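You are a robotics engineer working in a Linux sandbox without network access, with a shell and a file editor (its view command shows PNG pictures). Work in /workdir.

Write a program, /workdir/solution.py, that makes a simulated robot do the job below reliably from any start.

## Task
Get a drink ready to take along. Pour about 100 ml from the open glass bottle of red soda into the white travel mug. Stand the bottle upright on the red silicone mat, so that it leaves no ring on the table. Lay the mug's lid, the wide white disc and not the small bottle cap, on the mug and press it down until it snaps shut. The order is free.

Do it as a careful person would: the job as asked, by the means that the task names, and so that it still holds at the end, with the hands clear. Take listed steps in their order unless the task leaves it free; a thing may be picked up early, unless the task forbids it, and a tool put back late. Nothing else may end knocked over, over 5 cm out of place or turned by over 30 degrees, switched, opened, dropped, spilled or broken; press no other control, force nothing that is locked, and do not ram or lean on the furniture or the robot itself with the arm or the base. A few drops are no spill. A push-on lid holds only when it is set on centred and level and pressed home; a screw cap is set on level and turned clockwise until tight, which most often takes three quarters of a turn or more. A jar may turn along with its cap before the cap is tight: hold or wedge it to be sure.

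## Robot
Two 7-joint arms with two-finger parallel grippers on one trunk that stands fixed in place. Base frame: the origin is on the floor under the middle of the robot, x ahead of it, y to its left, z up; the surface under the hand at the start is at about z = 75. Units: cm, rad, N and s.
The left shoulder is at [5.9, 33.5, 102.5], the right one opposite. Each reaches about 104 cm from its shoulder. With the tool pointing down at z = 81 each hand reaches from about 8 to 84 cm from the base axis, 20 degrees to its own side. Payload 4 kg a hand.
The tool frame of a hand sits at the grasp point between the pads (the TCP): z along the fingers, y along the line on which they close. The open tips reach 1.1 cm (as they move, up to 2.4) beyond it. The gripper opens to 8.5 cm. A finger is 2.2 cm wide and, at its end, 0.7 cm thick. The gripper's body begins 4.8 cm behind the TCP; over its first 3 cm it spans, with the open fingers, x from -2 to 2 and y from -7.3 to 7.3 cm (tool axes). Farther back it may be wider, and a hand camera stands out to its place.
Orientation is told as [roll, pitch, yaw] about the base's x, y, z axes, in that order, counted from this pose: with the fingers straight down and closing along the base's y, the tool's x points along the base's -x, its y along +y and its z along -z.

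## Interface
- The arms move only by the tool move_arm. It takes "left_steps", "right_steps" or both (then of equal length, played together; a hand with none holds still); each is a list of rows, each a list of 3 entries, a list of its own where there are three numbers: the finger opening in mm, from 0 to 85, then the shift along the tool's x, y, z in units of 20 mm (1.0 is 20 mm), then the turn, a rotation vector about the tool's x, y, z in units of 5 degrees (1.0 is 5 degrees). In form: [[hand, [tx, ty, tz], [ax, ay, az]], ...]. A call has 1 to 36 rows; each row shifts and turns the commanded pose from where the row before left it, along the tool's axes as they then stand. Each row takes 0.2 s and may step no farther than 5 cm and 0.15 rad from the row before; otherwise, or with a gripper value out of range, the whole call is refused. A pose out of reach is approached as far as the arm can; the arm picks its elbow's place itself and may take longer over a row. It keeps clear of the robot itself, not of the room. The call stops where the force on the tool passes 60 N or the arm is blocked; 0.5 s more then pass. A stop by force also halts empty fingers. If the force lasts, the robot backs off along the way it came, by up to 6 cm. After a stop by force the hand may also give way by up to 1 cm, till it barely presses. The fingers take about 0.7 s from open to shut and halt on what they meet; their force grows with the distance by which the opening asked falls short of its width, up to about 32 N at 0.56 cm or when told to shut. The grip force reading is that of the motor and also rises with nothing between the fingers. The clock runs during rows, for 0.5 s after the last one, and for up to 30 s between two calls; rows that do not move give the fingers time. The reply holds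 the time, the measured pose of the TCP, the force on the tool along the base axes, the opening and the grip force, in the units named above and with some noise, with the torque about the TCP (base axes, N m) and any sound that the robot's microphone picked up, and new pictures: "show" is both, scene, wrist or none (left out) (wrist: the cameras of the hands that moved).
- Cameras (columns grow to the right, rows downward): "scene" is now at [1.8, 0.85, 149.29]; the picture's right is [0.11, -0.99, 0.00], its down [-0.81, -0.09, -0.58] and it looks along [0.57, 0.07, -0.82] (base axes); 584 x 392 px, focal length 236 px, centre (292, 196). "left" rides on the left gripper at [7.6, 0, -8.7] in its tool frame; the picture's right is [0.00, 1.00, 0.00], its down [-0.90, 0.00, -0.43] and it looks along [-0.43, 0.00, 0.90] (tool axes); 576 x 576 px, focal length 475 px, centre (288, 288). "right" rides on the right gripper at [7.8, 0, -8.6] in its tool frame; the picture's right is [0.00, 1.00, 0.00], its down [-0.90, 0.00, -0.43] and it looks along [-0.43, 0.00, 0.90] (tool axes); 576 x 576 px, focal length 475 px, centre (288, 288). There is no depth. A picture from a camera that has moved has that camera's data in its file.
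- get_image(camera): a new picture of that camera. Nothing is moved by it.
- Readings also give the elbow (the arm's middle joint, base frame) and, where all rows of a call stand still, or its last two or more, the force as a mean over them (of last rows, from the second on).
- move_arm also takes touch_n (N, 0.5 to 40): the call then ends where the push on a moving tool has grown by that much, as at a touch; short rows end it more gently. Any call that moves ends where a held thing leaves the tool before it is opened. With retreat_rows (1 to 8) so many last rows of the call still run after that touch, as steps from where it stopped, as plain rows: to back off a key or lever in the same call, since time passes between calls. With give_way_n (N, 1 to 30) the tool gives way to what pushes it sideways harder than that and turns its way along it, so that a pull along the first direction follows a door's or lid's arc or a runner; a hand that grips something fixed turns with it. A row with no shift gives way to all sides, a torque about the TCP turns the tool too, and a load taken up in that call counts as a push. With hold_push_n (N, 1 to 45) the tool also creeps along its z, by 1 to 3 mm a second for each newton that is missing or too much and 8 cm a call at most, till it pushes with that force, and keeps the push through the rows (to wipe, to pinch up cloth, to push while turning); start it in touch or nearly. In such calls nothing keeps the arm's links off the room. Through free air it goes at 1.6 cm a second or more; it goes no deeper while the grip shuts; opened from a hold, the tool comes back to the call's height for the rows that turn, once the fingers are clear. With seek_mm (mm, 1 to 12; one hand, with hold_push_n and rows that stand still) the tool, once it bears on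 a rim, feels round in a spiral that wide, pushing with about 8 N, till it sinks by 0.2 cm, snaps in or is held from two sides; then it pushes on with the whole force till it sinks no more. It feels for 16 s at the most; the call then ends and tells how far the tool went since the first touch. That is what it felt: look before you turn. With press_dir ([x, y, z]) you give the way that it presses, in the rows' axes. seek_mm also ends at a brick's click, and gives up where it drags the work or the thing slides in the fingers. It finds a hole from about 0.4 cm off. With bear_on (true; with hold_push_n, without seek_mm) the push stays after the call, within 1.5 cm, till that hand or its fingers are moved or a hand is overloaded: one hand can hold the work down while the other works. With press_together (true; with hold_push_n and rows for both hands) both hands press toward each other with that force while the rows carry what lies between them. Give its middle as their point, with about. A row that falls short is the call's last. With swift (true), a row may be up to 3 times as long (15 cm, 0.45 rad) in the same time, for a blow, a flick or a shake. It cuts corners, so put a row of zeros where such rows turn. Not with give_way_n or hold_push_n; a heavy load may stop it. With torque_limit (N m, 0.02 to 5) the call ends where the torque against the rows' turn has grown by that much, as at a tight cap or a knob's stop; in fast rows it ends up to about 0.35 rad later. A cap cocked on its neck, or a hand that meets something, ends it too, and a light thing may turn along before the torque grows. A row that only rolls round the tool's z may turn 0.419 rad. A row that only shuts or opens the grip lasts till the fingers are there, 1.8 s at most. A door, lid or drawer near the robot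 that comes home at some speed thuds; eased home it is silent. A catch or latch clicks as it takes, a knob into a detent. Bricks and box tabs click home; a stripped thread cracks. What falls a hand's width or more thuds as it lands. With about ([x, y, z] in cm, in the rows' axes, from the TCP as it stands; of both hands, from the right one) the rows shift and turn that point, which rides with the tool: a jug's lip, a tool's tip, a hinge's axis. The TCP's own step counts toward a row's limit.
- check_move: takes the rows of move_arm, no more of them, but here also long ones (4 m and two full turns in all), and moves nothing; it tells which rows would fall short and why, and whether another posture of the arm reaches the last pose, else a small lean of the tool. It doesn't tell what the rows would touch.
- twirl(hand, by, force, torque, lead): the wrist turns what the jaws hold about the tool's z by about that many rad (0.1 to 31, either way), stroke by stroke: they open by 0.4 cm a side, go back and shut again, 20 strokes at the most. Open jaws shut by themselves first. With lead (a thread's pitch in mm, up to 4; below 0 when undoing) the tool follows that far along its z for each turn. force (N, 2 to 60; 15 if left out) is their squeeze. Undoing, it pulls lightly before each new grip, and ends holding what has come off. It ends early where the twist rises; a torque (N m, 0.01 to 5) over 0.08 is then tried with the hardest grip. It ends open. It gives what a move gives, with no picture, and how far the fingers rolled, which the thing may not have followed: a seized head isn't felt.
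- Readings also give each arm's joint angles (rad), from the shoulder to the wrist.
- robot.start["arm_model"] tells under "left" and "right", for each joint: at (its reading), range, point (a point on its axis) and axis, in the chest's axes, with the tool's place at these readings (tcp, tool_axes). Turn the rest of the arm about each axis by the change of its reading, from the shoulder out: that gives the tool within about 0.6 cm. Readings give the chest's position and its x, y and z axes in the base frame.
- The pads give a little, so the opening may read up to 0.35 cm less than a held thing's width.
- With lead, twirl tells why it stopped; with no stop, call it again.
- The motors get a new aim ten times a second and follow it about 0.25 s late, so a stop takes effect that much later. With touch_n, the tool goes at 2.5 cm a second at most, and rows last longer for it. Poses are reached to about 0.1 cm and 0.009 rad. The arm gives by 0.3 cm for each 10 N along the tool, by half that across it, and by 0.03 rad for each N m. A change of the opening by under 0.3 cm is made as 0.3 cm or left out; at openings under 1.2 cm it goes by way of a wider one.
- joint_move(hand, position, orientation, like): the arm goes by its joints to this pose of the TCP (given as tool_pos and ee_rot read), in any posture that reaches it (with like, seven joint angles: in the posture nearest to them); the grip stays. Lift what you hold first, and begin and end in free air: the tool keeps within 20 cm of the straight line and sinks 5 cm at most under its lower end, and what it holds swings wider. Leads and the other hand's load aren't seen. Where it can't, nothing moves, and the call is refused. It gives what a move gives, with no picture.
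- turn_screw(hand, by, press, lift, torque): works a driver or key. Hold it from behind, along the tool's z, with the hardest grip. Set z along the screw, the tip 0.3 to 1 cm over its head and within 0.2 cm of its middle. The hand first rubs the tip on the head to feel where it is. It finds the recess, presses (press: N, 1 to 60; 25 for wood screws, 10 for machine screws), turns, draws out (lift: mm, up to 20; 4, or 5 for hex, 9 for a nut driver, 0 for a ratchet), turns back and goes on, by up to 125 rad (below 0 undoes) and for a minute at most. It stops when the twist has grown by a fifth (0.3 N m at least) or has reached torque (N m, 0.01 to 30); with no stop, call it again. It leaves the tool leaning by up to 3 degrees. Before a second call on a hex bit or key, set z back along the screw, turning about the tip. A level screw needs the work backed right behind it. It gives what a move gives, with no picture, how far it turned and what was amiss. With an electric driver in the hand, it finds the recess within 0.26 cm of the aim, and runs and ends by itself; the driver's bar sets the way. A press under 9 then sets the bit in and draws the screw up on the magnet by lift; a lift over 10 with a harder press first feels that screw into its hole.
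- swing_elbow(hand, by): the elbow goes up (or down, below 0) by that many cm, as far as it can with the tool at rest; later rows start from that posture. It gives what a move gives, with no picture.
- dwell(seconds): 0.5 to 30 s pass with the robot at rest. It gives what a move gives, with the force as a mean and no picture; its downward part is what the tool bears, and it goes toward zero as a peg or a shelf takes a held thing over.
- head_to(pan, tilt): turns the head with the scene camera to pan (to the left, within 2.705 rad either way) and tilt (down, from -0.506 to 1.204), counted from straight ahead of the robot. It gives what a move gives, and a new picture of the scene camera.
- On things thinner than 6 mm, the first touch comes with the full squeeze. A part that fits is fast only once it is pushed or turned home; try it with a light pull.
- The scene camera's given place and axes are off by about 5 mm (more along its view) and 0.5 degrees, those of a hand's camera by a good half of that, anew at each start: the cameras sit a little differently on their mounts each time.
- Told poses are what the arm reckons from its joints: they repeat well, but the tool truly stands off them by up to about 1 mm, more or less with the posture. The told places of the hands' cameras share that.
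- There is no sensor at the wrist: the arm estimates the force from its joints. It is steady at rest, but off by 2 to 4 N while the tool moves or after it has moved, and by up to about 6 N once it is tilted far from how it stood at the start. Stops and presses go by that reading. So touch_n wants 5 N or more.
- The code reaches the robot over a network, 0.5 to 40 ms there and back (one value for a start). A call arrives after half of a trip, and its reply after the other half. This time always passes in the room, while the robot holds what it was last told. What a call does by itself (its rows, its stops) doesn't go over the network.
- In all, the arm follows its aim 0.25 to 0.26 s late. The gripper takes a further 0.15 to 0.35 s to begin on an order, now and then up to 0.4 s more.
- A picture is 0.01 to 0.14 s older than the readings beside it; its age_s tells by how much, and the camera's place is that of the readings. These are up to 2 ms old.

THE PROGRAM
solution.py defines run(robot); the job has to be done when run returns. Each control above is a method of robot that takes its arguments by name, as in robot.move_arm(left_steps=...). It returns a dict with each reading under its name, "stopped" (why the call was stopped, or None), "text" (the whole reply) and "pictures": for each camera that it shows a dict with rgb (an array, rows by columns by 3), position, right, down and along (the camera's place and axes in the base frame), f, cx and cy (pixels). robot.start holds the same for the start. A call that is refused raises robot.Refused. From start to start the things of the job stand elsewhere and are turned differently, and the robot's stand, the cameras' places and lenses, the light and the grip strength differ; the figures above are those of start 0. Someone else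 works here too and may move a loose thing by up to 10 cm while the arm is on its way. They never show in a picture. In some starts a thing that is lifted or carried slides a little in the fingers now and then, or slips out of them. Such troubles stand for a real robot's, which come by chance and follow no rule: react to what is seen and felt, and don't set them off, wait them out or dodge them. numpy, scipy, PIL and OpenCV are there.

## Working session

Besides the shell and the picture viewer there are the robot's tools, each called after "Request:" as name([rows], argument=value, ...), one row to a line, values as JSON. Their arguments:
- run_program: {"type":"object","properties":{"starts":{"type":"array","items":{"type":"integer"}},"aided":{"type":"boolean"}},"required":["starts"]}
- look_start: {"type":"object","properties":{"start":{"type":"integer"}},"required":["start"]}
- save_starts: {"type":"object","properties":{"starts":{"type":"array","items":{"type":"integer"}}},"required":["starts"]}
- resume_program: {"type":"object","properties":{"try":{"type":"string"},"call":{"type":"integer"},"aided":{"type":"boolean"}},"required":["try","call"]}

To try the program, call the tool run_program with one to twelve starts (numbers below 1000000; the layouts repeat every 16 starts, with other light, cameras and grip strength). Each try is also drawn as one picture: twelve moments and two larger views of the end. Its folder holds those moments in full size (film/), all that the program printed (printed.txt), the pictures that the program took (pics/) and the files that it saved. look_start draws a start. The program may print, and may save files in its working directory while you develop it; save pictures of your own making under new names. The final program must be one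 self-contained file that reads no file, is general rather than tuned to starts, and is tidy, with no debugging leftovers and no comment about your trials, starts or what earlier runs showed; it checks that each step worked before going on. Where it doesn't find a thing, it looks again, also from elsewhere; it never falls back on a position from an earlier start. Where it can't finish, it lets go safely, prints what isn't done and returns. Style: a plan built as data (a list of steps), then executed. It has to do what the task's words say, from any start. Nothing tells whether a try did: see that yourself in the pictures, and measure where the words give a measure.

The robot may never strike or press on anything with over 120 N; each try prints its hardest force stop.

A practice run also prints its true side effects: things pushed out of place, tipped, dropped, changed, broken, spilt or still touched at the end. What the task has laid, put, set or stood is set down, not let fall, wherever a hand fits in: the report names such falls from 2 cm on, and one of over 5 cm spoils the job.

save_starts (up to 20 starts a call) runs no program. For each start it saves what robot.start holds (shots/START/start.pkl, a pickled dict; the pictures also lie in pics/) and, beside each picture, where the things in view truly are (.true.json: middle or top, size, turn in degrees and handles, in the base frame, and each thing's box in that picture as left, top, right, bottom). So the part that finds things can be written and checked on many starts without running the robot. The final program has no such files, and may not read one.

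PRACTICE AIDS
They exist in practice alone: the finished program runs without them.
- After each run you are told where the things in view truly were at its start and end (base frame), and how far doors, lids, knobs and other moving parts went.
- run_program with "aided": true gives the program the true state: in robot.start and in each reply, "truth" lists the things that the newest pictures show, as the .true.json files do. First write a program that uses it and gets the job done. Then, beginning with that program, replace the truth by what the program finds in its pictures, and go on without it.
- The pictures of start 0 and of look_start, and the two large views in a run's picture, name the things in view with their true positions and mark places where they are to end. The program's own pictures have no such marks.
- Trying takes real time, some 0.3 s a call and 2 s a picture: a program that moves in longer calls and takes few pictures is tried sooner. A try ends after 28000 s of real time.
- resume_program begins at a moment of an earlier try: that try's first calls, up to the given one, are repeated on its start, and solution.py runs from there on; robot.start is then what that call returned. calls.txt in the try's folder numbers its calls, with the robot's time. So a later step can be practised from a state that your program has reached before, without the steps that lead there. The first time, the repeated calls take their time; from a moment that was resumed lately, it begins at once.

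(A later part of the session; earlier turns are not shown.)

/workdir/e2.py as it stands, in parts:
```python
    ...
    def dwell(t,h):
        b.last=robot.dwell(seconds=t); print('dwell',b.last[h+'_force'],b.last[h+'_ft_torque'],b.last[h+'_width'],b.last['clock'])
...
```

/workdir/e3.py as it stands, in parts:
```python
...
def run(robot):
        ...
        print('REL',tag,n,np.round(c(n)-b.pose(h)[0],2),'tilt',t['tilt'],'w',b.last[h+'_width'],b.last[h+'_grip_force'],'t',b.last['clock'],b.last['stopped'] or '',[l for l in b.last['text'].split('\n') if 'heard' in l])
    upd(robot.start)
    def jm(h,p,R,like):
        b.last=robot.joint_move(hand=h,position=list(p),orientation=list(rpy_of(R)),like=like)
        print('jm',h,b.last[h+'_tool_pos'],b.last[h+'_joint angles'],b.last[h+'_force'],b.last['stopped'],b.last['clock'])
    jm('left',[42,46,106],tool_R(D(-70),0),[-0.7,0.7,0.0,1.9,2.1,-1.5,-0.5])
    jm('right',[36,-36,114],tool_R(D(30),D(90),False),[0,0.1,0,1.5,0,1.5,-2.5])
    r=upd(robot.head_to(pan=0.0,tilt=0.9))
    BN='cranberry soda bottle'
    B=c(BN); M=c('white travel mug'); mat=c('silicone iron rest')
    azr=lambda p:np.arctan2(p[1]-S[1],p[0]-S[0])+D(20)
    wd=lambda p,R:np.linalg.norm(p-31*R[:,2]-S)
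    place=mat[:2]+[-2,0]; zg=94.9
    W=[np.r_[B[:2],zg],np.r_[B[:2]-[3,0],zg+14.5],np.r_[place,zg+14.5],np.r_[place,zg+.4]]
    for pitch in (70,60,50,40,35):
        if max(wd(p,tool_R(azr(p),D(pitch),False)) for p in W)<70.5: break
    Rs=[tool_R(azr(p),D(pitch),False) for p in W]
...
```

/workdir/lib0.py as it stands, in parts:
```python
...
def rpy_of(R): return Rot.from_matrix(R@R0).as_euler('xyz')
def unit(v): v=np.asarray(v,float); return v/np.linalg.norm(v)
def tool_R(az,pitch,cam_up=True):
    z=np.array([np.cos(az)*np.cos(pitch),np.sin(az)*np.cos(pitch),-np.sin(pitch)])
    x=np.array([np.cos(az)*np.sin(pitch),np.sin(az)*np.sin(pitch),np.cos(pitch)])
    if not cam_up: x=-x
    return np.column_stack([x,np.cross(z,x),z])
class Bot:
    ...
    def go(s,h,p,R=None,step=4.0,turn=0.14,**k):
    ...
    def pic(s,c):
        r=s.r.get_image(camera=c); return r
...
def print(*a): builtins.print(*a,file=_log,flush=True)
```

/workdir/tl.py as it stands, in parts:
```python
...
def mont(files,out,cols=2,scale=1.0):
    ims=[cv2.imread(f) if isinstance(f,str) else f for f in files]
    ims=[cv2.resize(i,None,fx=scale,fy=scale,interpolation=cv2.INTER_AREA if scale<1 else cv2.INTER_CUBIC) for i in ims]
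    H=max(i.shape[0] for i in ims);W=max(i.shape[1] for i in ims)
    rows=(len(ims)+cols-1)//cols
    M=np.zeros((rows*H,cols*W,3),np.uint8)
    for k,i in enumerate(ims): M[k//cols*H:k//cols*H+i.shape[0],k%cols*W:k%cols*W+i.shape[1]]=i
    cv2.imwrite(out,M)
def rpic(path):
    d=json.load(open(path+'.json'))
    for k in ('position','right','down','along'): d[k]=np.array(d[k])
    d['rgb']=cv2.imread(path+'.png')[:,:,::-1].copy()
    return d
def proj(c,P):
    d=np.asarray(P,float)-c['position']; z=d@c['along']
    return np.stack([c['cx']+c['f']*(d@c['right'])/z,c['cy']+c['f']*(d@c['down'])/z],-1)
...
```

```bash
cd /workdir; for d in runs/00[4-9]*; do echo == $d; grep REL $d/log.txt | sed 's/cranberry soda bottle/B/; s/mug lid/L/; s/REL //; s/\[\]//; s/stopped in row.*asked.*got/TOUCH/' | tr -s ' ' | awk '{k=$2 $3 $4 $5 $6 $7 $8; print}' | cut -c1-110 | paste - - ; done
```

```text
== runs/004_start0
open B [ 0.01 0.07 -9.27] tilt 0 w 8.51 0.1 t 20.9 	shut B [-0.01 0.05 -9.27] tilt 0 w 2.69 31.6 t 23.0 
up1 B [ 0.01 0.02 -9.27] tilt 0 w 2.69 31.5 t 24.7 	up2 B [-0.01 0.07 -9.26] tilt 0 w 2.69 31.6 t 25.6 
up4 B [ 0.05 0.06 -9.26] tilt 0 w 2.69 32.1 t 27.5 	up8 B [ 0.01 0.01 -9.25] tilt 0 w 2.69 31.9 t 29.6 
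top B [ 0.02 0.02 -9.28] tilt 0 w 2.69 31.4 t 30.7 	over B [ 0. 0.07 -9.32] tilt 0 w 2.69 31.9 t 34.9 
low B [-0.06 0.14 -9.23] tilt 0 w 2.69 31.9 t 36.2 	down B [-0.02 0.03 -9.28] tilt 0 w 2.69 31.7 t 40.9 TOUCH 
free B [ 0.1 0.18 -9.24] tilt 0 w 8.51 0.1 t 42.8 	shut B [ 0.08 -0.16 2.11] tilt 0 w 5.95 31.7 t 53.6 
up2 B [ 0.08 -0.14 2.13] tilt 0 w 5.95 31.6 t 54.8 	up5 B [ 0.02 -0.14 2.08] tilt 0 w 5.95 32.2 t 56.3 
up9 B [ 0.06 -0.11 2.13] tilt 0 w 5.95 31.8 t 58.0 	mug B [-0.02 -0.17 2.13] tilt 0 w 5.95 32.0 t 59.6 
back B [ 0.08 -0.07 2.12] tilt 1 w 5.95 32.1 t 61.4 	low B [ 0.09 -0.06 2.11] tilt 1 w 5.95 31.6 t 62.5 
down B [ 0.07 -0.09 2.11] tilt 0 w 5.95 31.8 t 66.0 TOUCH 	shut L [-0.06 0.04 -1.23] tilt 0 w 7.01 31.7 t 79.7 
up L [-0.06 0.02 -1.25] tilt 0 w 7.01 31.6 t 80.5 	up L [-0.03 0.05 -1.27] tilt 0 w 7.01 31.9 t 81.4 
up L [-0.04 0.08 -1.25] tilt 0 w 7.01 31.8 t 82.6 	side L [-0.07 0.03 -1.19] tilt 0 w 7.01 32.0 t 83.9 
back L [-0.03 0. -1.17] tilt 0 w 7.01 31.6 t 85.2 	
== runs/004_start2
open B [-0.05 0.01 -9.47] tilt 0 w 8.53 0.1 t 32.2 	shut B [-0.04 0.01 -9.47] tilt 0 w 2.73 31.4 t 34.4 
up1 B [-0.05 0.04 -9.37] tilt 0 w 2.73 31.2 t 35.6 	up2 B [-0.04 -0.05 -9.44] tilt 0 w 2.73 31.2 t 36.5 
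up4 B [-0.02 -0.04 -9.43] tilt 0 w 2.73 31.5 t 37.6 	up8 B [-0.07 -0.06 -9.47] tilt 0 w 2.73 31.9 t 39.4 
top B [ 0.02 0.02 -9.41] tilt 0 w 2.73 31.9 t 40.7 	over B [-0.05 -0.12 -9.46] tilt 0 w 2.73 31.4 t 44.4 
low B [-0.05 -0.17 -9.42] tilt 1 w 2.73 32.0 t 45.8 	down B [-0.05 -0.15 -9.46] tilt 1 w 2.73 31.7 t 50.2 TOUCH 
free B [ 0.01 -0.2 -9.47] tilt 0 w 8.53 0.1 t 52.3 	shut B [0.04 0.06 1.98] tilt 0 w 5.91 31.0 t 63.5 
up2 B [ 0.03 -0.02 2.02] tilt 0 w 5.91 31.4 t 64.7 	up5 B [-0.03 0.06 2.02] tilt 0 w 5.91 31.6 t 66.2 
up9 B [-0.08 0.05 2.02] tilt 0 w 5.91 31.5 t 67.9 	mug B [0.01 0.07 2.1 ] tilt 1 w 5.91 31.4 t 71.2 
back B [-0.03 -0.02 2.01] tilt 1 w 5.91 31.8 t 74.8 	low B [0.08 0.09 2.01] tilt 1 w 5.91 31.4 t 76.1 
down B [0.03 0.08 1.98] tilt 1 w 5.91 31.5 t 79.5 TOUCH 	shut L [-0.01 -0.09 -1.18] tilt 0 w 6.99 31.4 t 94.1 
up L [ 0.01 -0.08 -1.19] tilt 0 w 6.99 31.6 t 94.8 	up L [ 0.01 -0.06 -1.16] tilt 0 w 6.99 32.0 t 95.9 
up L [-0.01 -0.05 -1.22] tilt 0 w 6.99 31.9 t 97.1 	side L [ 0.01 -0.06 -1.23] tilt 0 w 6.99 31.6 t 98.4 
back L [-0.02 -0.1 -1.2 ] tilt 0 w 6.99 31.3 t 99.7 	
== runs/004_start3
open B [-0.06 0.03 -9.27] tilt 0 w 8.53 0.1 t 32.9 	shut B [-0.04 0.03 -9.27] tilt 0 w 2.81 35.5 t 35.0 
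up1 B [ 0.03 -0.02 -9.24] tilt 0 w 2.81 36.0 t 36.0 	up2 B [ 0.01 0.02 -9.24] tilt 0 w 2.81 35.7 t 36.9 
up4 B [-0.01 0.02 -9.31] tilt 0 w 2.81 36.0 t 38.0 	up8 B [ 0.01 0.02 -9.4 ] tilt 1 w 2.77 36.0 t 39.7 
top B [ 0.03 -0.04 -9.36] tilt 1 w 2.77 36.1 t 40.9 	over B [ 0.05 0.22 -9.81] tilt 2 w 2.74 35.9 t 44.3 
low B [ 0.1 0.11 -10.38] tilt 1 w 2.66 35.6 t 45.9 	down B [ 0. 0.03 -10.43] tilt 1 w 2.66 36.0 t 49.8 TOUCH 
free B [ 0.05 0.29 -10.45] tilt 0 w 8.53 0.0 t 51.9 	shut B [ 0.05 -0.01 2.06] tilt 0 w 6.05 35.7 t 63.5 
up2 B [ 0.06 -0.11 2.1 ] tilt 0 w 6.05 35.1 t 64.7 	up5 B [ 0.06 -0.08 2.08] tilt 0 w 6.05 36.0 t 66.2 
up9 B [ 0.03 -0.12 2.05] tilt 0 w 6.05 35.2 t 67.9 	mug B [ 0.05 -0.12 2.09] tilt 0 w 6.05 35.5 t 70.8 
back B [0.01 0.1 1.69] tilt 1 w 5.87 30.2 t 73.8 	low B [-0.04 0.1 1.64] tilt 1 w 5.87 30.4 t 75.1 
down B [-0.05 0.03 1.65] tilt 1 w 5.87 30.2 t 78.4 TOUCH 	shut L [-0.02 -0.04 -1.3 ] tilt 0 w 6.98 35.9 t 93.7 
up L [-0.02 0.04 -1.27] tilt 0 w 6.98 35.3 t 94.5 	up L [-0.02 -0.01 -0.79] tilt 0 w 6.98 34.2 t 95.6 
up L [ 0.03 0.04 -0.78] tilt 0 w 6.98 33.9 t 97.4 	side L [-0.05 -0.04 -0.34] tilt 0 w 6.95 34.0 t 99.5 
back L [ 0.04 -0.01 -0.39] tilt 0 w 6.95 34.0 t 101.6 	
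== runs/004_start4
open B [-0.1 -0.06 -9.32] tilt 0 w 8.53 0.0 t 34.6 	shut B [-0.05 -0.09 -9.32] tilt 0 w 2.75 27.7 t 37.5 
up1 B [-0.06 -0.05 -9.32] tilt 0 w 2.75 27.5 t 38.5 	up2 B [-0.02 -0.05 -9.26] tilt 0 w 2.75 27.5 t 39.4 
up4 B [-0.1 -0.08 -9.33] tilt 0 w 2.75 27.2 t 40.5 	up8 B [-0.1 -0.09 -9.31] tilt 0 w 2.75 28.0 t 42.3 
top B [-0.05 -0.01 -9.29] tilt 0 w 2.75 27.8 t 43.4 	over B [ 0.01 0.09 -9.33] tilt 1 w 2.75 27.7 t 46.6 
low B [ 0.08 0.01 -9.3 ] tilt 0 w 2.75 27.5 t 48.0 	down B [ 0.04 -0.1 -9.35] tilt 0 w 2.75 28.3 t 52.5 TOUCH 
free B [ 0.01 -0.07 -9.37] tilt 0 w 8.53 0.1 t 54.6 	shut B [ 0. -0.16 2.03] tilt 0 w 5.91 27.9 t 65.0 
up2 B [-0.01 -0.11 2.03] tilt 0 w 5.91 27.2 t 66.1 	up5 B [ 0.04 -0.08 2.01] tilt 0 w 5.91 27.6 t 67.7 
up9 B [ 0.04 -0.11 2.03] tilt 0 w 5.91 27.2 t 69.4 	mug B [-0.04 -0.13 1.99] tilt 1 w 5.91 27.1 t 72.4 
back B [ 0.01 -0.15 2.05] tilt 0 w 5.91 27.1 t 75.5 	low B [ 0.01 -0.16 2.09] tilt 0 w 5.89 28.1 t 77.6 
down B [ 0.02 -0.13 2.01] tilt 0 w 5.89 27.5 t 81.2 TOUCH 	shut L [-0.05 -0.04 -1.31] tilt 0 w 6.99 28.2 t 95.0 
up L [ 0. -0.1 -1.31] tilt 0 w 6.99 27.8 t 95.8 	up L [ 0.01 -0.04 -1.28] tilt 0 w 6.99 27.9 t 96.7 
up L [-0.07 -0.04 -1.33] tilt 0 w 6.99 28.0 t 97.8 	side L [-0.06 -0.01 -1.32] tilt 0 w 6.99 27.1 t 99.1 
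back L [-0.05 -0.06 -1.28] tilt 0 w 6.99 27.6 t 100.4 	
== runs/004_start5
open B [ 0.01 -0.04 -9.35] tilt 0 w 8.53 0.1 t 32.6 	shut B [-0.01 -0.01 -9.39] tilt 0 w 2.75 31.1 t 34.8 
up1 B [ 0. -0.01 -9.42] tilt 0 w 2.75 30.9 t 35.8 	up2 B [ 0.06 0. -9.37] tilt 0 w 2.75 30.8 t 36.7 
up4 B [ 0.04 0. -9.38] tilt 0 w 2.75 31.3 t 37.9 	up8 B [ 0. 0.01 -9.37] tilt 0 w 2.75 30.4 t 39.8 
top B [ 0.01 -0.06 -9.41] tilt 0 w 2.75 30.5 t 40.9 	over B [ 0.06 -0.04 -9.86] tilt 0 w 2.73 30.2 t 43.9 
low B [-0.04 -0.08 -9.82] tilt 0 w 2.73 31.3 t 45.5 	down B [ 0.01 -0.12 -9.83] tilt 0 w 2.73 30.7 t 49.8 TOUCH 
free B [ 0.05 -0.08 -9.79] tilt 0 w 8.53 0.1 t 51.9 	shut B [ 0.09 -0.01 2.1 ] tilt 0 w 6.01 30.9 t 63.2 
up2 B [ 0.05 -0.11 2.08] tilt 0 w 6.01 30.7 t 64.4 	up5 B [ 0.04 -0.07 2.13] tilt 0 w 6.01 30.9 t 65.9 
up9 B [ 0.08 -0.03 2.13] tilt 0 w 6.01 31.5 t 67.7 	mug B [ 0.07 -0.09 2.01] tilt 0 w 5.88 27.8 t 70.2 
back B [0.06 0.06 1.49] tilt 1 w 5.88 27.5 t 73.0 	low B [ 0.04 -0.01 1.57] tilt 1 w 5.88 26.9 t 74.5 
down B [ 0.03 -0.02 1.49] tilt 1 w 5.88 27.2 t 77.5 TOUCH 	shut L [-0.01 0.09 -1.25] tilt 0 w 6.99 30.6 t 91.2 
up L [ 0.02 0.09 -1.26] tilt 0 w 6.99 30.3 t 92.0 	up L [ 0.03 0.03 -8.21] tilt 0 w 5.67 1.6 t 92.8 stopped in row 2 (right hand): the held thing left the tool; 
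up L [ 1.000e-02 6.000e-02 -1.957e+01] tilt 0 w 0.0 25.2 t 93.9 	side L [-10.02 10.16 -19.4 ] tilt 0 w 0.0 25.6 t 95.3 
back L [ 0.06 0.02 -19.46] tilt 0 w 0.0 25.3 t 96.6 	
== runs/004_start6
open B [-0.07 -0.12 -9.24] tilt 0 w 8.51 0.0 t 21.2 	shut B [-0.09 -0.1 -9.26] tilt 0 w 2.83 24.6 t 24.1 
up1 B [-0.07 -0.03 -9.27] tilt 0 w 2.83 25.0 t 25.1 	up2 B [-0.05 -0.05 -9.23] tilt 1 w 2.83 24.6 t 26.0 
up4 B [-0.05 -0.05 -9.23] tilt 1 w 2.83 25.1 t 27.1 	up8 B [-0.03 -0.01 -9.29] tilt 1 w 2.83 25.4 t 28.8 
top B [-0.08 -0.08 -9.24] tilt 0 w 2.83 24.7 t 29.9 	over B [ 0.04 -0.07 -9.45] tilt 1 w 2.75 24.9 t 33.1 
low B [ 0.01 -0.07 -9.38] tilt 1 w 2.75 24.4 t 34.6 	down B [ 0.01 -0.05 -9.45] tilt 1 w 2.75 24.5 t 38.9 TOUCH 
free B [ 0.2 0. -9.44] tilt 0 w 8.51 0.1 t 41.4 	shut B [-0.02 -0.04 2.11] tilt 0 w 5.97 24.3 t 52.0 
up2 B [-0.08 -0.09 2.14] tilt 0 w 5.97 24.2 t 53.1 	up5 B [ 0.02 -0.06 2.18] tilt 0 w 5.97 24.5 t 54.7 
up9 B [-0.04 -0.05 2.16] tilt 0 w 5.97 25.3 t 56.4 	mug B [0.01 0.14 1.56] tilt 2 w 5.87 22.5 t 58.5 
back B [-0.09 0.17 0.81] tilt 3 w 5.83 22.7 t 60.4 	low B [-0.05 0.19 0.84] tilt 3 w 5.83 22.9 t 61.5 
down B [-0.11 0.17 0.77] tilt 3 w 5.83 23.1 t 63.8 TOUCH 	shut L [-0.11 0.01 -1.23] tilt 0 w 6.99 24.3 t 77.5 
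up L [-0.07 0.02 -1.23] tilt 0 w 6.99 24.6 t 79.0 	up L [-0.03 0.01 -1.17] tilt 0 w 6.99 24.6 t 80.0 
up L [-0.02 -0.02 -1.29] tilt 0 w 6.99 24.7 t 81.1 	side L [-0.01 0.08 -1.22] tilt 0 w 6.99 24.4 t 82.4 
back L [ 3.56 -3.42 -19.51] tilt 0 w 0.0 2.4 t 83.9 stopped in row 4 (right hand): the held thing left the too	
```

```bash
cd /workdir; python3 - <<'E'
from tl import *
from scipy.ndimage import map_coordinates, gaussian_filter
from scipy.optimize import least_squares
np.set_printoptions(precision=3,suppress=True,linewidth=200)
def samp(im,uv): return map_coordinates(im,[uv[...,1]-.5,uv[...,0]-.5],order=1,mode='nearest')
def edge_pts(c,im,C,r,angs,win,sign):
    ds=np.arange(-win,win,0.01); n=np.stack([np.cos(angs),np.sin(angs),0*angs],-1)
    P=np.asarray(C)+(r+ds)[None,:,None]*n[:,None,:]
    v=samp(im,proj(c,P)); g=gaussian_filter(v,(0,3),order=(0,1))*sign
    k=g.argmax(1); return P[np.arange(len(angs)),k], g.max(1)
def fit(P):
    r=least_squares(lambda x:np.hypot(P[:,0]-x[0],P[:,1]-x[1])-x[2],[*P[:,:2].mean(0),3],loss='soft_l1',f_scale=0.02)
    return r.x,np.median(abs(r.fun))
M=np.array([54,-7.2,87.5])
for f,rng in (('002_start1/pics/005_right',(-130,130)),('003_start1/pics/051_right',(10,170)),('003_start1/pics/114_right',(10,110)),('003_start1/pics/119_right',(10,110)),('003_start1/pics/124_right',(0,180)),('003_start1/pics/127_right',(0,180))):
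    c=rpic('runs/'+f); im=c['rgb'][...,1].astype(float)
    A=np.radians(np.arange(0,360,4.))
    C=M.copy()
    for win in (0.5,0.12):
        x,e=fit(edge_pts(c,im,C,3.2,A,win,1)[0]); C[:2]=x[:2]
    xo,eo=fit(edge_pts(c,im,C,3.42,A,0.1,-1)[0])
    print(f,'cam',c['position']-C,'inner',x,e,'outer',xo)
    A=np.radians(np.arange(*rng,2.))
    best=max(((edge_pts(c,im,C-[0,0,d],3.0,A,0.08,1 if f[-9:-6] not in('119','124','114') else -1)[1].mean(),d) for d in np.arange(5,12.6,0.2)))
    d=best[1]
    for sg in (1,-1):
        P,g=edge_pts(c,im,C-[0,0,d],3.0,A,0.2,sg); x,e=fit(P)
        # solve the depth from the centre's shift
        cam=c['position']; h=cam[2]-C[2]+d
        k=np.dot(C[:2]-cam[:2],C[:2]-cam[:2])/np.dot(x[:2]-cam[:2],C[:2]-cam[:2])
        print('   d0',round(d,1),sg,'circle',x,round(e,3),'-> depth',round(h*k-(cam[2]-C[2]),2),'radius',round(x[2]*k,3),'g',g.mean().round(2))
E
```

```text
002_start1/pics/005_right cam [-3.643  0.316 21.62 ] inner [54.023 -7.576  3.228] 0.03239303884336242 outer [54.046 -7.574  3.454]
   d0 12.4 1 circle [53.996 -7.657  3.03 ] 0.007 -> depth 12.58 radius 3.046 g 5.16
   d0 12.4 -1 circle [53.993 -7.634  2.901] 0.012 -> depth 12.63 radius 2.92 g 0.4
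003_start1/pics/051_right cam [-0.193 -7.464 25.13 ] inner [54.333 -7.366  3.206] 0.005207594292936379 outer [54.375 -7.304  3.428]
   d0 12.2 1 circle [54.318 -7.348  3.002] 0.015 -> depth 12.11 radius 2.995 g 1.95
   d0 12.2 -1 circle [54.3   -7.347  2.869] 0.019 -> depth 12.11 radius 2.862 g 0.36
003_start1/pics/114_right cam [-0.196 -7.473 25.14 ] inner [54.336 -7.357  3.203] 0.00811971472603501 outer [54.38  -7.305  3.428]
   d0 9.6 1 circle [54.429 -7.217  2.989] 0.01 -> depth 8.95 radius 2.933 g 2.21
   d0 9.6 -1 circle [54.226 -7.458  3.111] 0.057 -> depth 10.09 radius 3.155 g 0.95
003_start1/pics/119_right cam [-0.189 -7.474 25.14 ] inner [54.329 -7.356  3.206] 0.00944310585664243 outer [54.378 -7.306  3.428]
   d0 7.4 1 circle [54.347 -7.417  3.078] 0.04 -> depth 7.67 radius 3.103 g 2.83
   d0 7.4 -1 circle [54.224 -7.303  2.991] 0.034 -> depth 7.18 radius 2.971 g 2.47
003_start1/pics/124_right cam [-0.201 -7.457 25.14 ] inner [54.341 -7.373  3.208] 0.00441197370376889 outer [54.392 -7.32   3.43 ]
   d0 7.0 1 circle [54.255 -7.379  3.071] 0.024 -> depth 7.03 radius 3.074 g 1.81
   d0 7.0 -1 circle [54.247 -7.381  2.946] 0.018 -> depth 7.05 radius 2.95 g 2.3
003_start1/pics/127_right cam [-0.202 -7.465 25.14 ] inner [54.342 -7.365  3.204] 0.005489869518106705 outer [54.383 -7.307  3.43 ]
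   d0 7.2 1 circle [54.327 -7.45   3.024] 0.018 -> depth 7.57 radius 3.059 g 5.24
   d0 7.2 -1 circle [54.241 -7.348  3.064] 0.045 -> depth 7.14 radius 3.058 g 1.82
```

```bash
cd /workdir; cat > e4.py <<'E'
D=np.radians
def run(robot):
    b=Bot(robot); b.open['left']=0
    M=np.array([54,-7.2]); hg=8.5; RL=tool_R(D(-90),0)
    def pour_pose(th):
        th=D(th); a=np.array([np.sin(th),0,np.cos(th)]); e=np.array([np.cos(th),0,-np.sin(th)])
        z=max(87.5+2.2, 82+21.2*np.cos(th)+1.8*np.sin(th))
        L=np.r_[M[0]-0.8,M[1],z]
        return L-1.25*e-(21.2-hg)*a, Rot.from_rotvec([0,th,0]).as_matrix()@RL
    def hold(n,every):
        for i in range(n):
            b.last=robot.dwell(seconds=0.5); print('F',b.last['clock'],b.last['left_force'][2],b.last['left_ft_torque'][1],[l for l in b.last['text'].split('\n') if 'heard' in l])
            if i%every==every-1: b.pic('right'); print('PIC')
    b.pic('right')
    b.go('left',*pour_pose(85),turn=D(0.3)); b.pic('right'); hold(9,3)
    b.go('left',*pour_pose(87.5),turn=D(0.3)); b.pic('right'); hold(24,4)
    b.go('left',*pour_pose(80),turn=D(1)); b.pic('right'); hold(18,3)
E
cat lib0.py e4.py > solution.py
```

```text
(no output)
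```

Request:
resume_program(try="runs/003_start1", call=86)

```text
start 1: the program ran to its end; ended at 197 s after 73 calls; force stops 0; side effects: soda tipped; soda is still touched; picture: runs/005_start1/film.png
truly, at the start (base frame, cm): cranberry soda bottle middle [70.5, 4.9, 85.6], turned 74.0 degrees; white travel mug middle [54.0, -7.2, 81.3], turned -165.0 degrees; silicone iron rest middle [50.0, 30.0, 75.2], turned 180.0 degrees
truly, at the end (base frame, cm): cranberry soda bottle middle [42.6, -7.3, 89.0], turned 91.0 degrees; white travel mug middle [54.0, -7.2, 81.3], turned -165.0 degrees; silicone iron rest middle [50.0, 30.0, 75.2], turned 180.0 degrees; mug lid middle [42.0, 5.0, 75.5], turned 180.0 degrees; bottle cap middle [50.0, -20.0, 75.6], turned 180.0 degrees; dial middle [65.0, 13.0, 79.8], turned to 0.0 degrees (shut 0.0, open 355.0); kitchen timer middle [65.0, 13.0, 76.7], turned -90.0 degrees; nozzle cap middle [83.9, -1.8, 85.0], turned 180.0 degrees; bottle cap middle [82.3, 13.6, 94.5], turned 170.0 degrees; white squeeze bottle middle [83.9, -1.8, 79.4], turned 180.0 degrees; small painted cloth middle [73.5, -26.2, 75.1], its own corners [[87.5, -20.5, 75.0], [63.0, -15.3, 75.1], [59.5, -31.9, 75.0], [84.0, -37.1, 75.0]], 100% lying open; green soda bottle middle [82.3, 13.6, 84.9], turned 170.0 degrees; used round brush middle [41.0, -50.1, 84.1], turned -180.0 degrees; spare water cup middle [87.5, -16.5, 78.7], turned -160.0 degrees; cordless table lamp middle [94.9, 7.7, 92.3], turned 180.0 degrees; brown brush pot middle [43.0, -51.0, 80.2], turned 180.0 degrees
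truly, parts that move: dial turns from 0 (shut) to 355 (open) degrees: 0 at the start, 0 to 0 on the way, 0 at the end
```

```bash
cd /workdir; grep -v "^go" runs/005_start1/log.txt | awk '{ if($1=="F") printf "%s:%s%s ", $2,$3,($5=="[]"?"":$5$6$7); else printf "|PIC| "}'; echo; grep "^go" runs/005_start1/log.txt | cut -c1-200; python3 -c "
from tl import *
fs=sorted(glob.glob('runs/005_start1/pics/*_right.png')); print(len(fs),fs[:3])
fs=fs[-19:]
mont([cv2.imread(f)[130:280,210:380] for f in fs],'pics/b.png',7,1.4)"
```

```text
140.5:-5.3 141.5:-5.3 142.6:-5.2 |PIC| 143.6:-5.2 144.6:-5.2 145.7:-5.1 |PIC| 146.7:-5.1 147.7:-5.1 148.8:-5.1 |PIC| 152.4:-2.3 153.4:-2.2 154.4:-2.2 155.4:-2.1 |PIC| 156.5:-2.1 157.5:-2.1 158.6:-2.1 159.6:-2.1 |PIC| 160.7:-2.1 161.7:-2.0 162.7:-2.1 163.7:-2.1 |PIC| 164.8:-2.1 165.8:-2.2 166.8:-2.2 167.8:-2.2 |PIC| 168.9:-2.1 169.9:-2.1 170.9:-2.1 172.0:-2.1 |PIC| 173.0:-2.1 174.1:-2.2 175.1:-2.1 176.1:-2.2 |PIC| 179.3:-3.8 180.3:-3.8 181.4:-3.8 |PIC| 182.4:-3.8 183.4:-3.8 184.5:-3.8 |PIC| 185.5:-3.8 186.6:-3.8 187.6:-3.8 |PIC| 188.7:-3.8 189.7:-3.8 190.7:-3.9 |PIC| 191.8:-3.8 192.8:-3.8 193.8:-3.8 |PIC| 194.9:-3.8 195.9:-3.8 196.9:-3.8 |PIC| 
go left [40.4 -7.2 89.8] err [ 0.03 -0.04  0.  ] 0.005 F [-4.0, -4.3, -5.4] q [-0.293, 1.349, -0.768, 2.075, 1.499, -0.822, -1.283] el [44.98, 45.5, 112.1] None t 139.4
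go left [40.5 -7.2 90.4] err [-0.07 -0.02  0.12] 0.005 F [-4.1, -3.4, -2.4] q [-0.297, 1.335, -0.778, 2.084, 1.491, -0.815, -1.335] el [44.8, 45.6, 112.8] None t 151.3
go left [40.5 -7.2 88.7] err [ 0.06 -0.07 -0.05] 0.006 F [-3.5, -4.9, -3.8] q [-0.288, 1.379, -0.752, 2.058, 1.513, -0.831, -1.194] el [45.3, 45.41, 110.89] None t 178.3
19 ['runs/005_start1/pics/106_right.png', 'runs/005_start1/pics/109_right.png', 'runs/005_start1/pics/113_right.png']
```

View /workdir/pics/b.png

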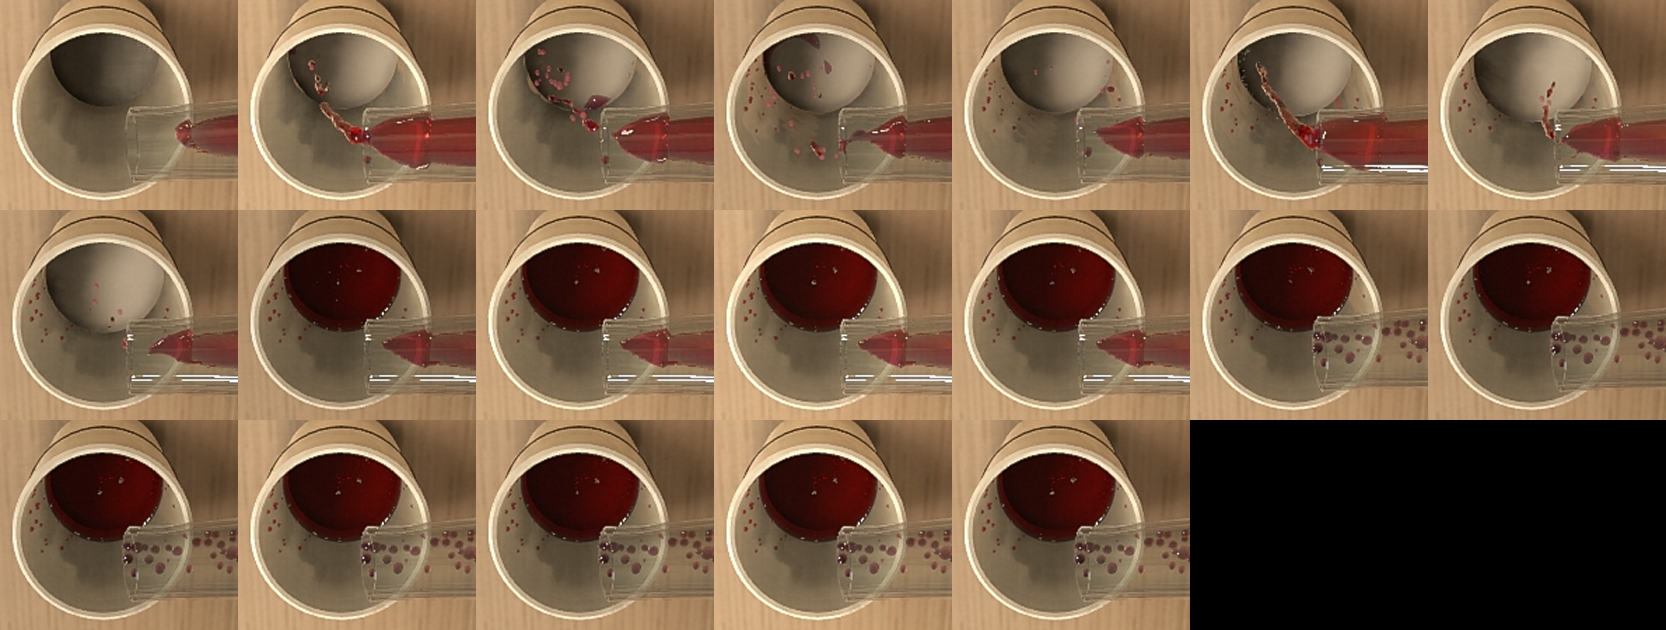

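```bash
cd /workdir; for d in runs/004*; do echo $d $(grep "^go right" $d/log.txt | head -3 | sed 's/err.*//') $(grep "^jm" $d/log.txt | cut -c1-110); done | cut -c1-400; cat > e5.py <<'E'
D=np.radians
S=np.array([5.9,-33.5,102.5])
def run(robot):
    b=Bot(robot); T={}; shots=[]
    def upd(r,tag):
        for t in r.get('truth') or []: T[t['name']]=t
        for k,p in r['pictures'].items(): shots.append((tag,k,p,{n:dict(t) for n,t in T.items()},dict(b.last,pictures=None)))
        return r
    def pic(c,tag): return upd(b.pic(c),tag)
    def c(n): return np.array(T[n]['centre'])
    upd(robot.start,'start')
    def jm(h,p,R,like):
        b.last=robot.joint_move(hand=h,position=list(p),orientation=list(rpy_of(R)),like=like)
        print('jm',h,b.last[h+'_tool_pos'],b.last[h+'_joint angles'],b.last[h+'_force'],b.last['stopped'],b.last['clock'])
    jm('left',[42,46,108],tool_R(D(-65),0),[-0.7,0.7,0.0,1.9,2.1,-1.5,-0.5])
    jm('right',[33,-38,116],tool_R(D(30),D(90),False),[0,0.1,0,1.5,0,1.5,-2.5])
    r=upd(robot.head_to(pan=0.0,tilt=0.9),'survey'); pic('left','survey'); pic('right','survey')
    BN='cranberry soda bottle'
    B=c(BN); M=c('white travel mug'); mat=c('silicone iron rest')
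    azr=lambda p:np.arctan2(p[1]-S[1],p[0]-S[0])+D(20)
    wd=lambda p,R:np.linalg.norm(p-31*R[:,2]-S)
    def over(P,z,tag,back):
        for pitch in (90,80,70,60,50,40):
            R=tool_R(azr(P),D(pitch),False); p=np.r_[P[:2],z]-back*np.r_[np.cos(azr(P)),np.sin(azr(P)),0]
            if wd(p,R)<70.5: break
        b.go('right',p,R); pic('right',tag)
    over(M,104,'mug',3)
    L=np.r_[mat[:2]+[-8,-25],75]
    over(L,100,'lid',3)
    for pitch in (70,60,50,40,35):
        R=tool_R(azr(B),D(pitch),False)
        if wd(np.r_[B[:2]-[3,0],109.4],R)<70.5: break
    G=np.r_[B[:2],94.9]
    b.go('right',G-R[:,2]*16-6*unit(R[:,2]*[1,1,0]),R); pic('right','bottle')
    b.go('right',G-R[:,2]*7,R); pic('right','bottle2')
    pickle.dump(shots,open('shots.pkl','wb'))
E
cat lib0.py e5.py > solution.py
```

```text
runs/004_start0 go right [ 80.8 -20. 106.5] go right [ 87.2 -15.7 100. ] go right [ 92.3 -12.3 94.9] jm left [42.0, 46.01, 106.02] [-1.14, 0.826, -0.175, 1.688, 2.197, -1.862, -0.583] [3.6, -4.8, 0.7] None 11.5 jm right [35.96, -36.0, 113.97] [0.0, -0.037, 0.099, 1.595, 0.003, 1.581, -2.519] [-1.7, -1.0, -0.5] None 13.5
runs/004_start2 go right [ 58.6 -29.4 111.8] go right [ 61.7 -27.8 102.4] go right [ 64.1 -26.6 94.9] jm left [41.97, 46.05, 106.03] [-1.134, 0.827, -0.166, 1.689, 2.194, -1.869, -0.578] [-0.2, -1.9, 1.2] None 10 jm right [35.95, -35.99, 113.98] [0.148, -0.04, 0.243, 1.599, 0.007, 1.581, -2.524] [-0.3, 0.8, 1.2] None 26.1
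runs/004_start3 go right [ 49.6 -13.2 110.5] go right [ 52.9 -9.4 101.8] go right [55.5 -6.4 94.9] jm left [42.01, 46.01, 105.96] [-1.145, 0.826, -0.183, 1.691, 2.199, -1.855, -0.581] [-2.4, -3.1, -1.9] None 1 jm right [36.05, -35.96, 114.04] [0.208, -0.04, 0.293, 1.595, 0.014, 1.583, -2.527] [-0.2, -0.4, -2.4] None 26
runs/004_start4 go right [ 57.7 -17.7 111.8] go right [ 60.4 -15.5 102.4] go right [ 62.5 -13.8 94.9] jm left [41.96, 45.95, 106.01] [-1.14, 0.824, -0.173, 1.696, 2.194, -1.861, -0.579] [-2.0, -0.6, 0.1] None 12. jm right [36.02, -36.01, 113.97] [-0.365, -0.024, -0.251, 1.581, -0.005, 1.583, -2.505] [-0.7, 0.4, -0.5] None
runs/004_start5 go right [ 70.6 -14.7 111.8] go right [ 73.3 -12.6 102.4] go right [ 75.5 -10.9 94.9] jm left [41.98, 46.0, 105.99] [-1.136, 0.826, -0.169, 1.691, 2.194, -1.864, -0.579] [-0.6, -3.7, 0.8] None 10. jm right [36.05, -35.99, 114.01] [0.091, -0.033, 0.19, 1.59, 0.002, 1.587, -2.519] [0.1, -0.7, -1.4] None 25.5
runs/004_start6 go right [ 66. -13.9 111.8] go right [ 68.6 -11.7 102.4] go right [70.7 -9.9 94.9] jm left [42.0, 46.03, 105.97] [-1.138, 0.829, -0.175, 1.688, 2.196, -1.866, -0.583] [-1.8, 1.2, 1.5] None 11.6 jm right [35.97, -35.99, 113.98] [-0.223, -0.026, -0.117, 1.585, -0.002, 1.585, -2.506] [0.2, -1.5, 1.5] None
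```

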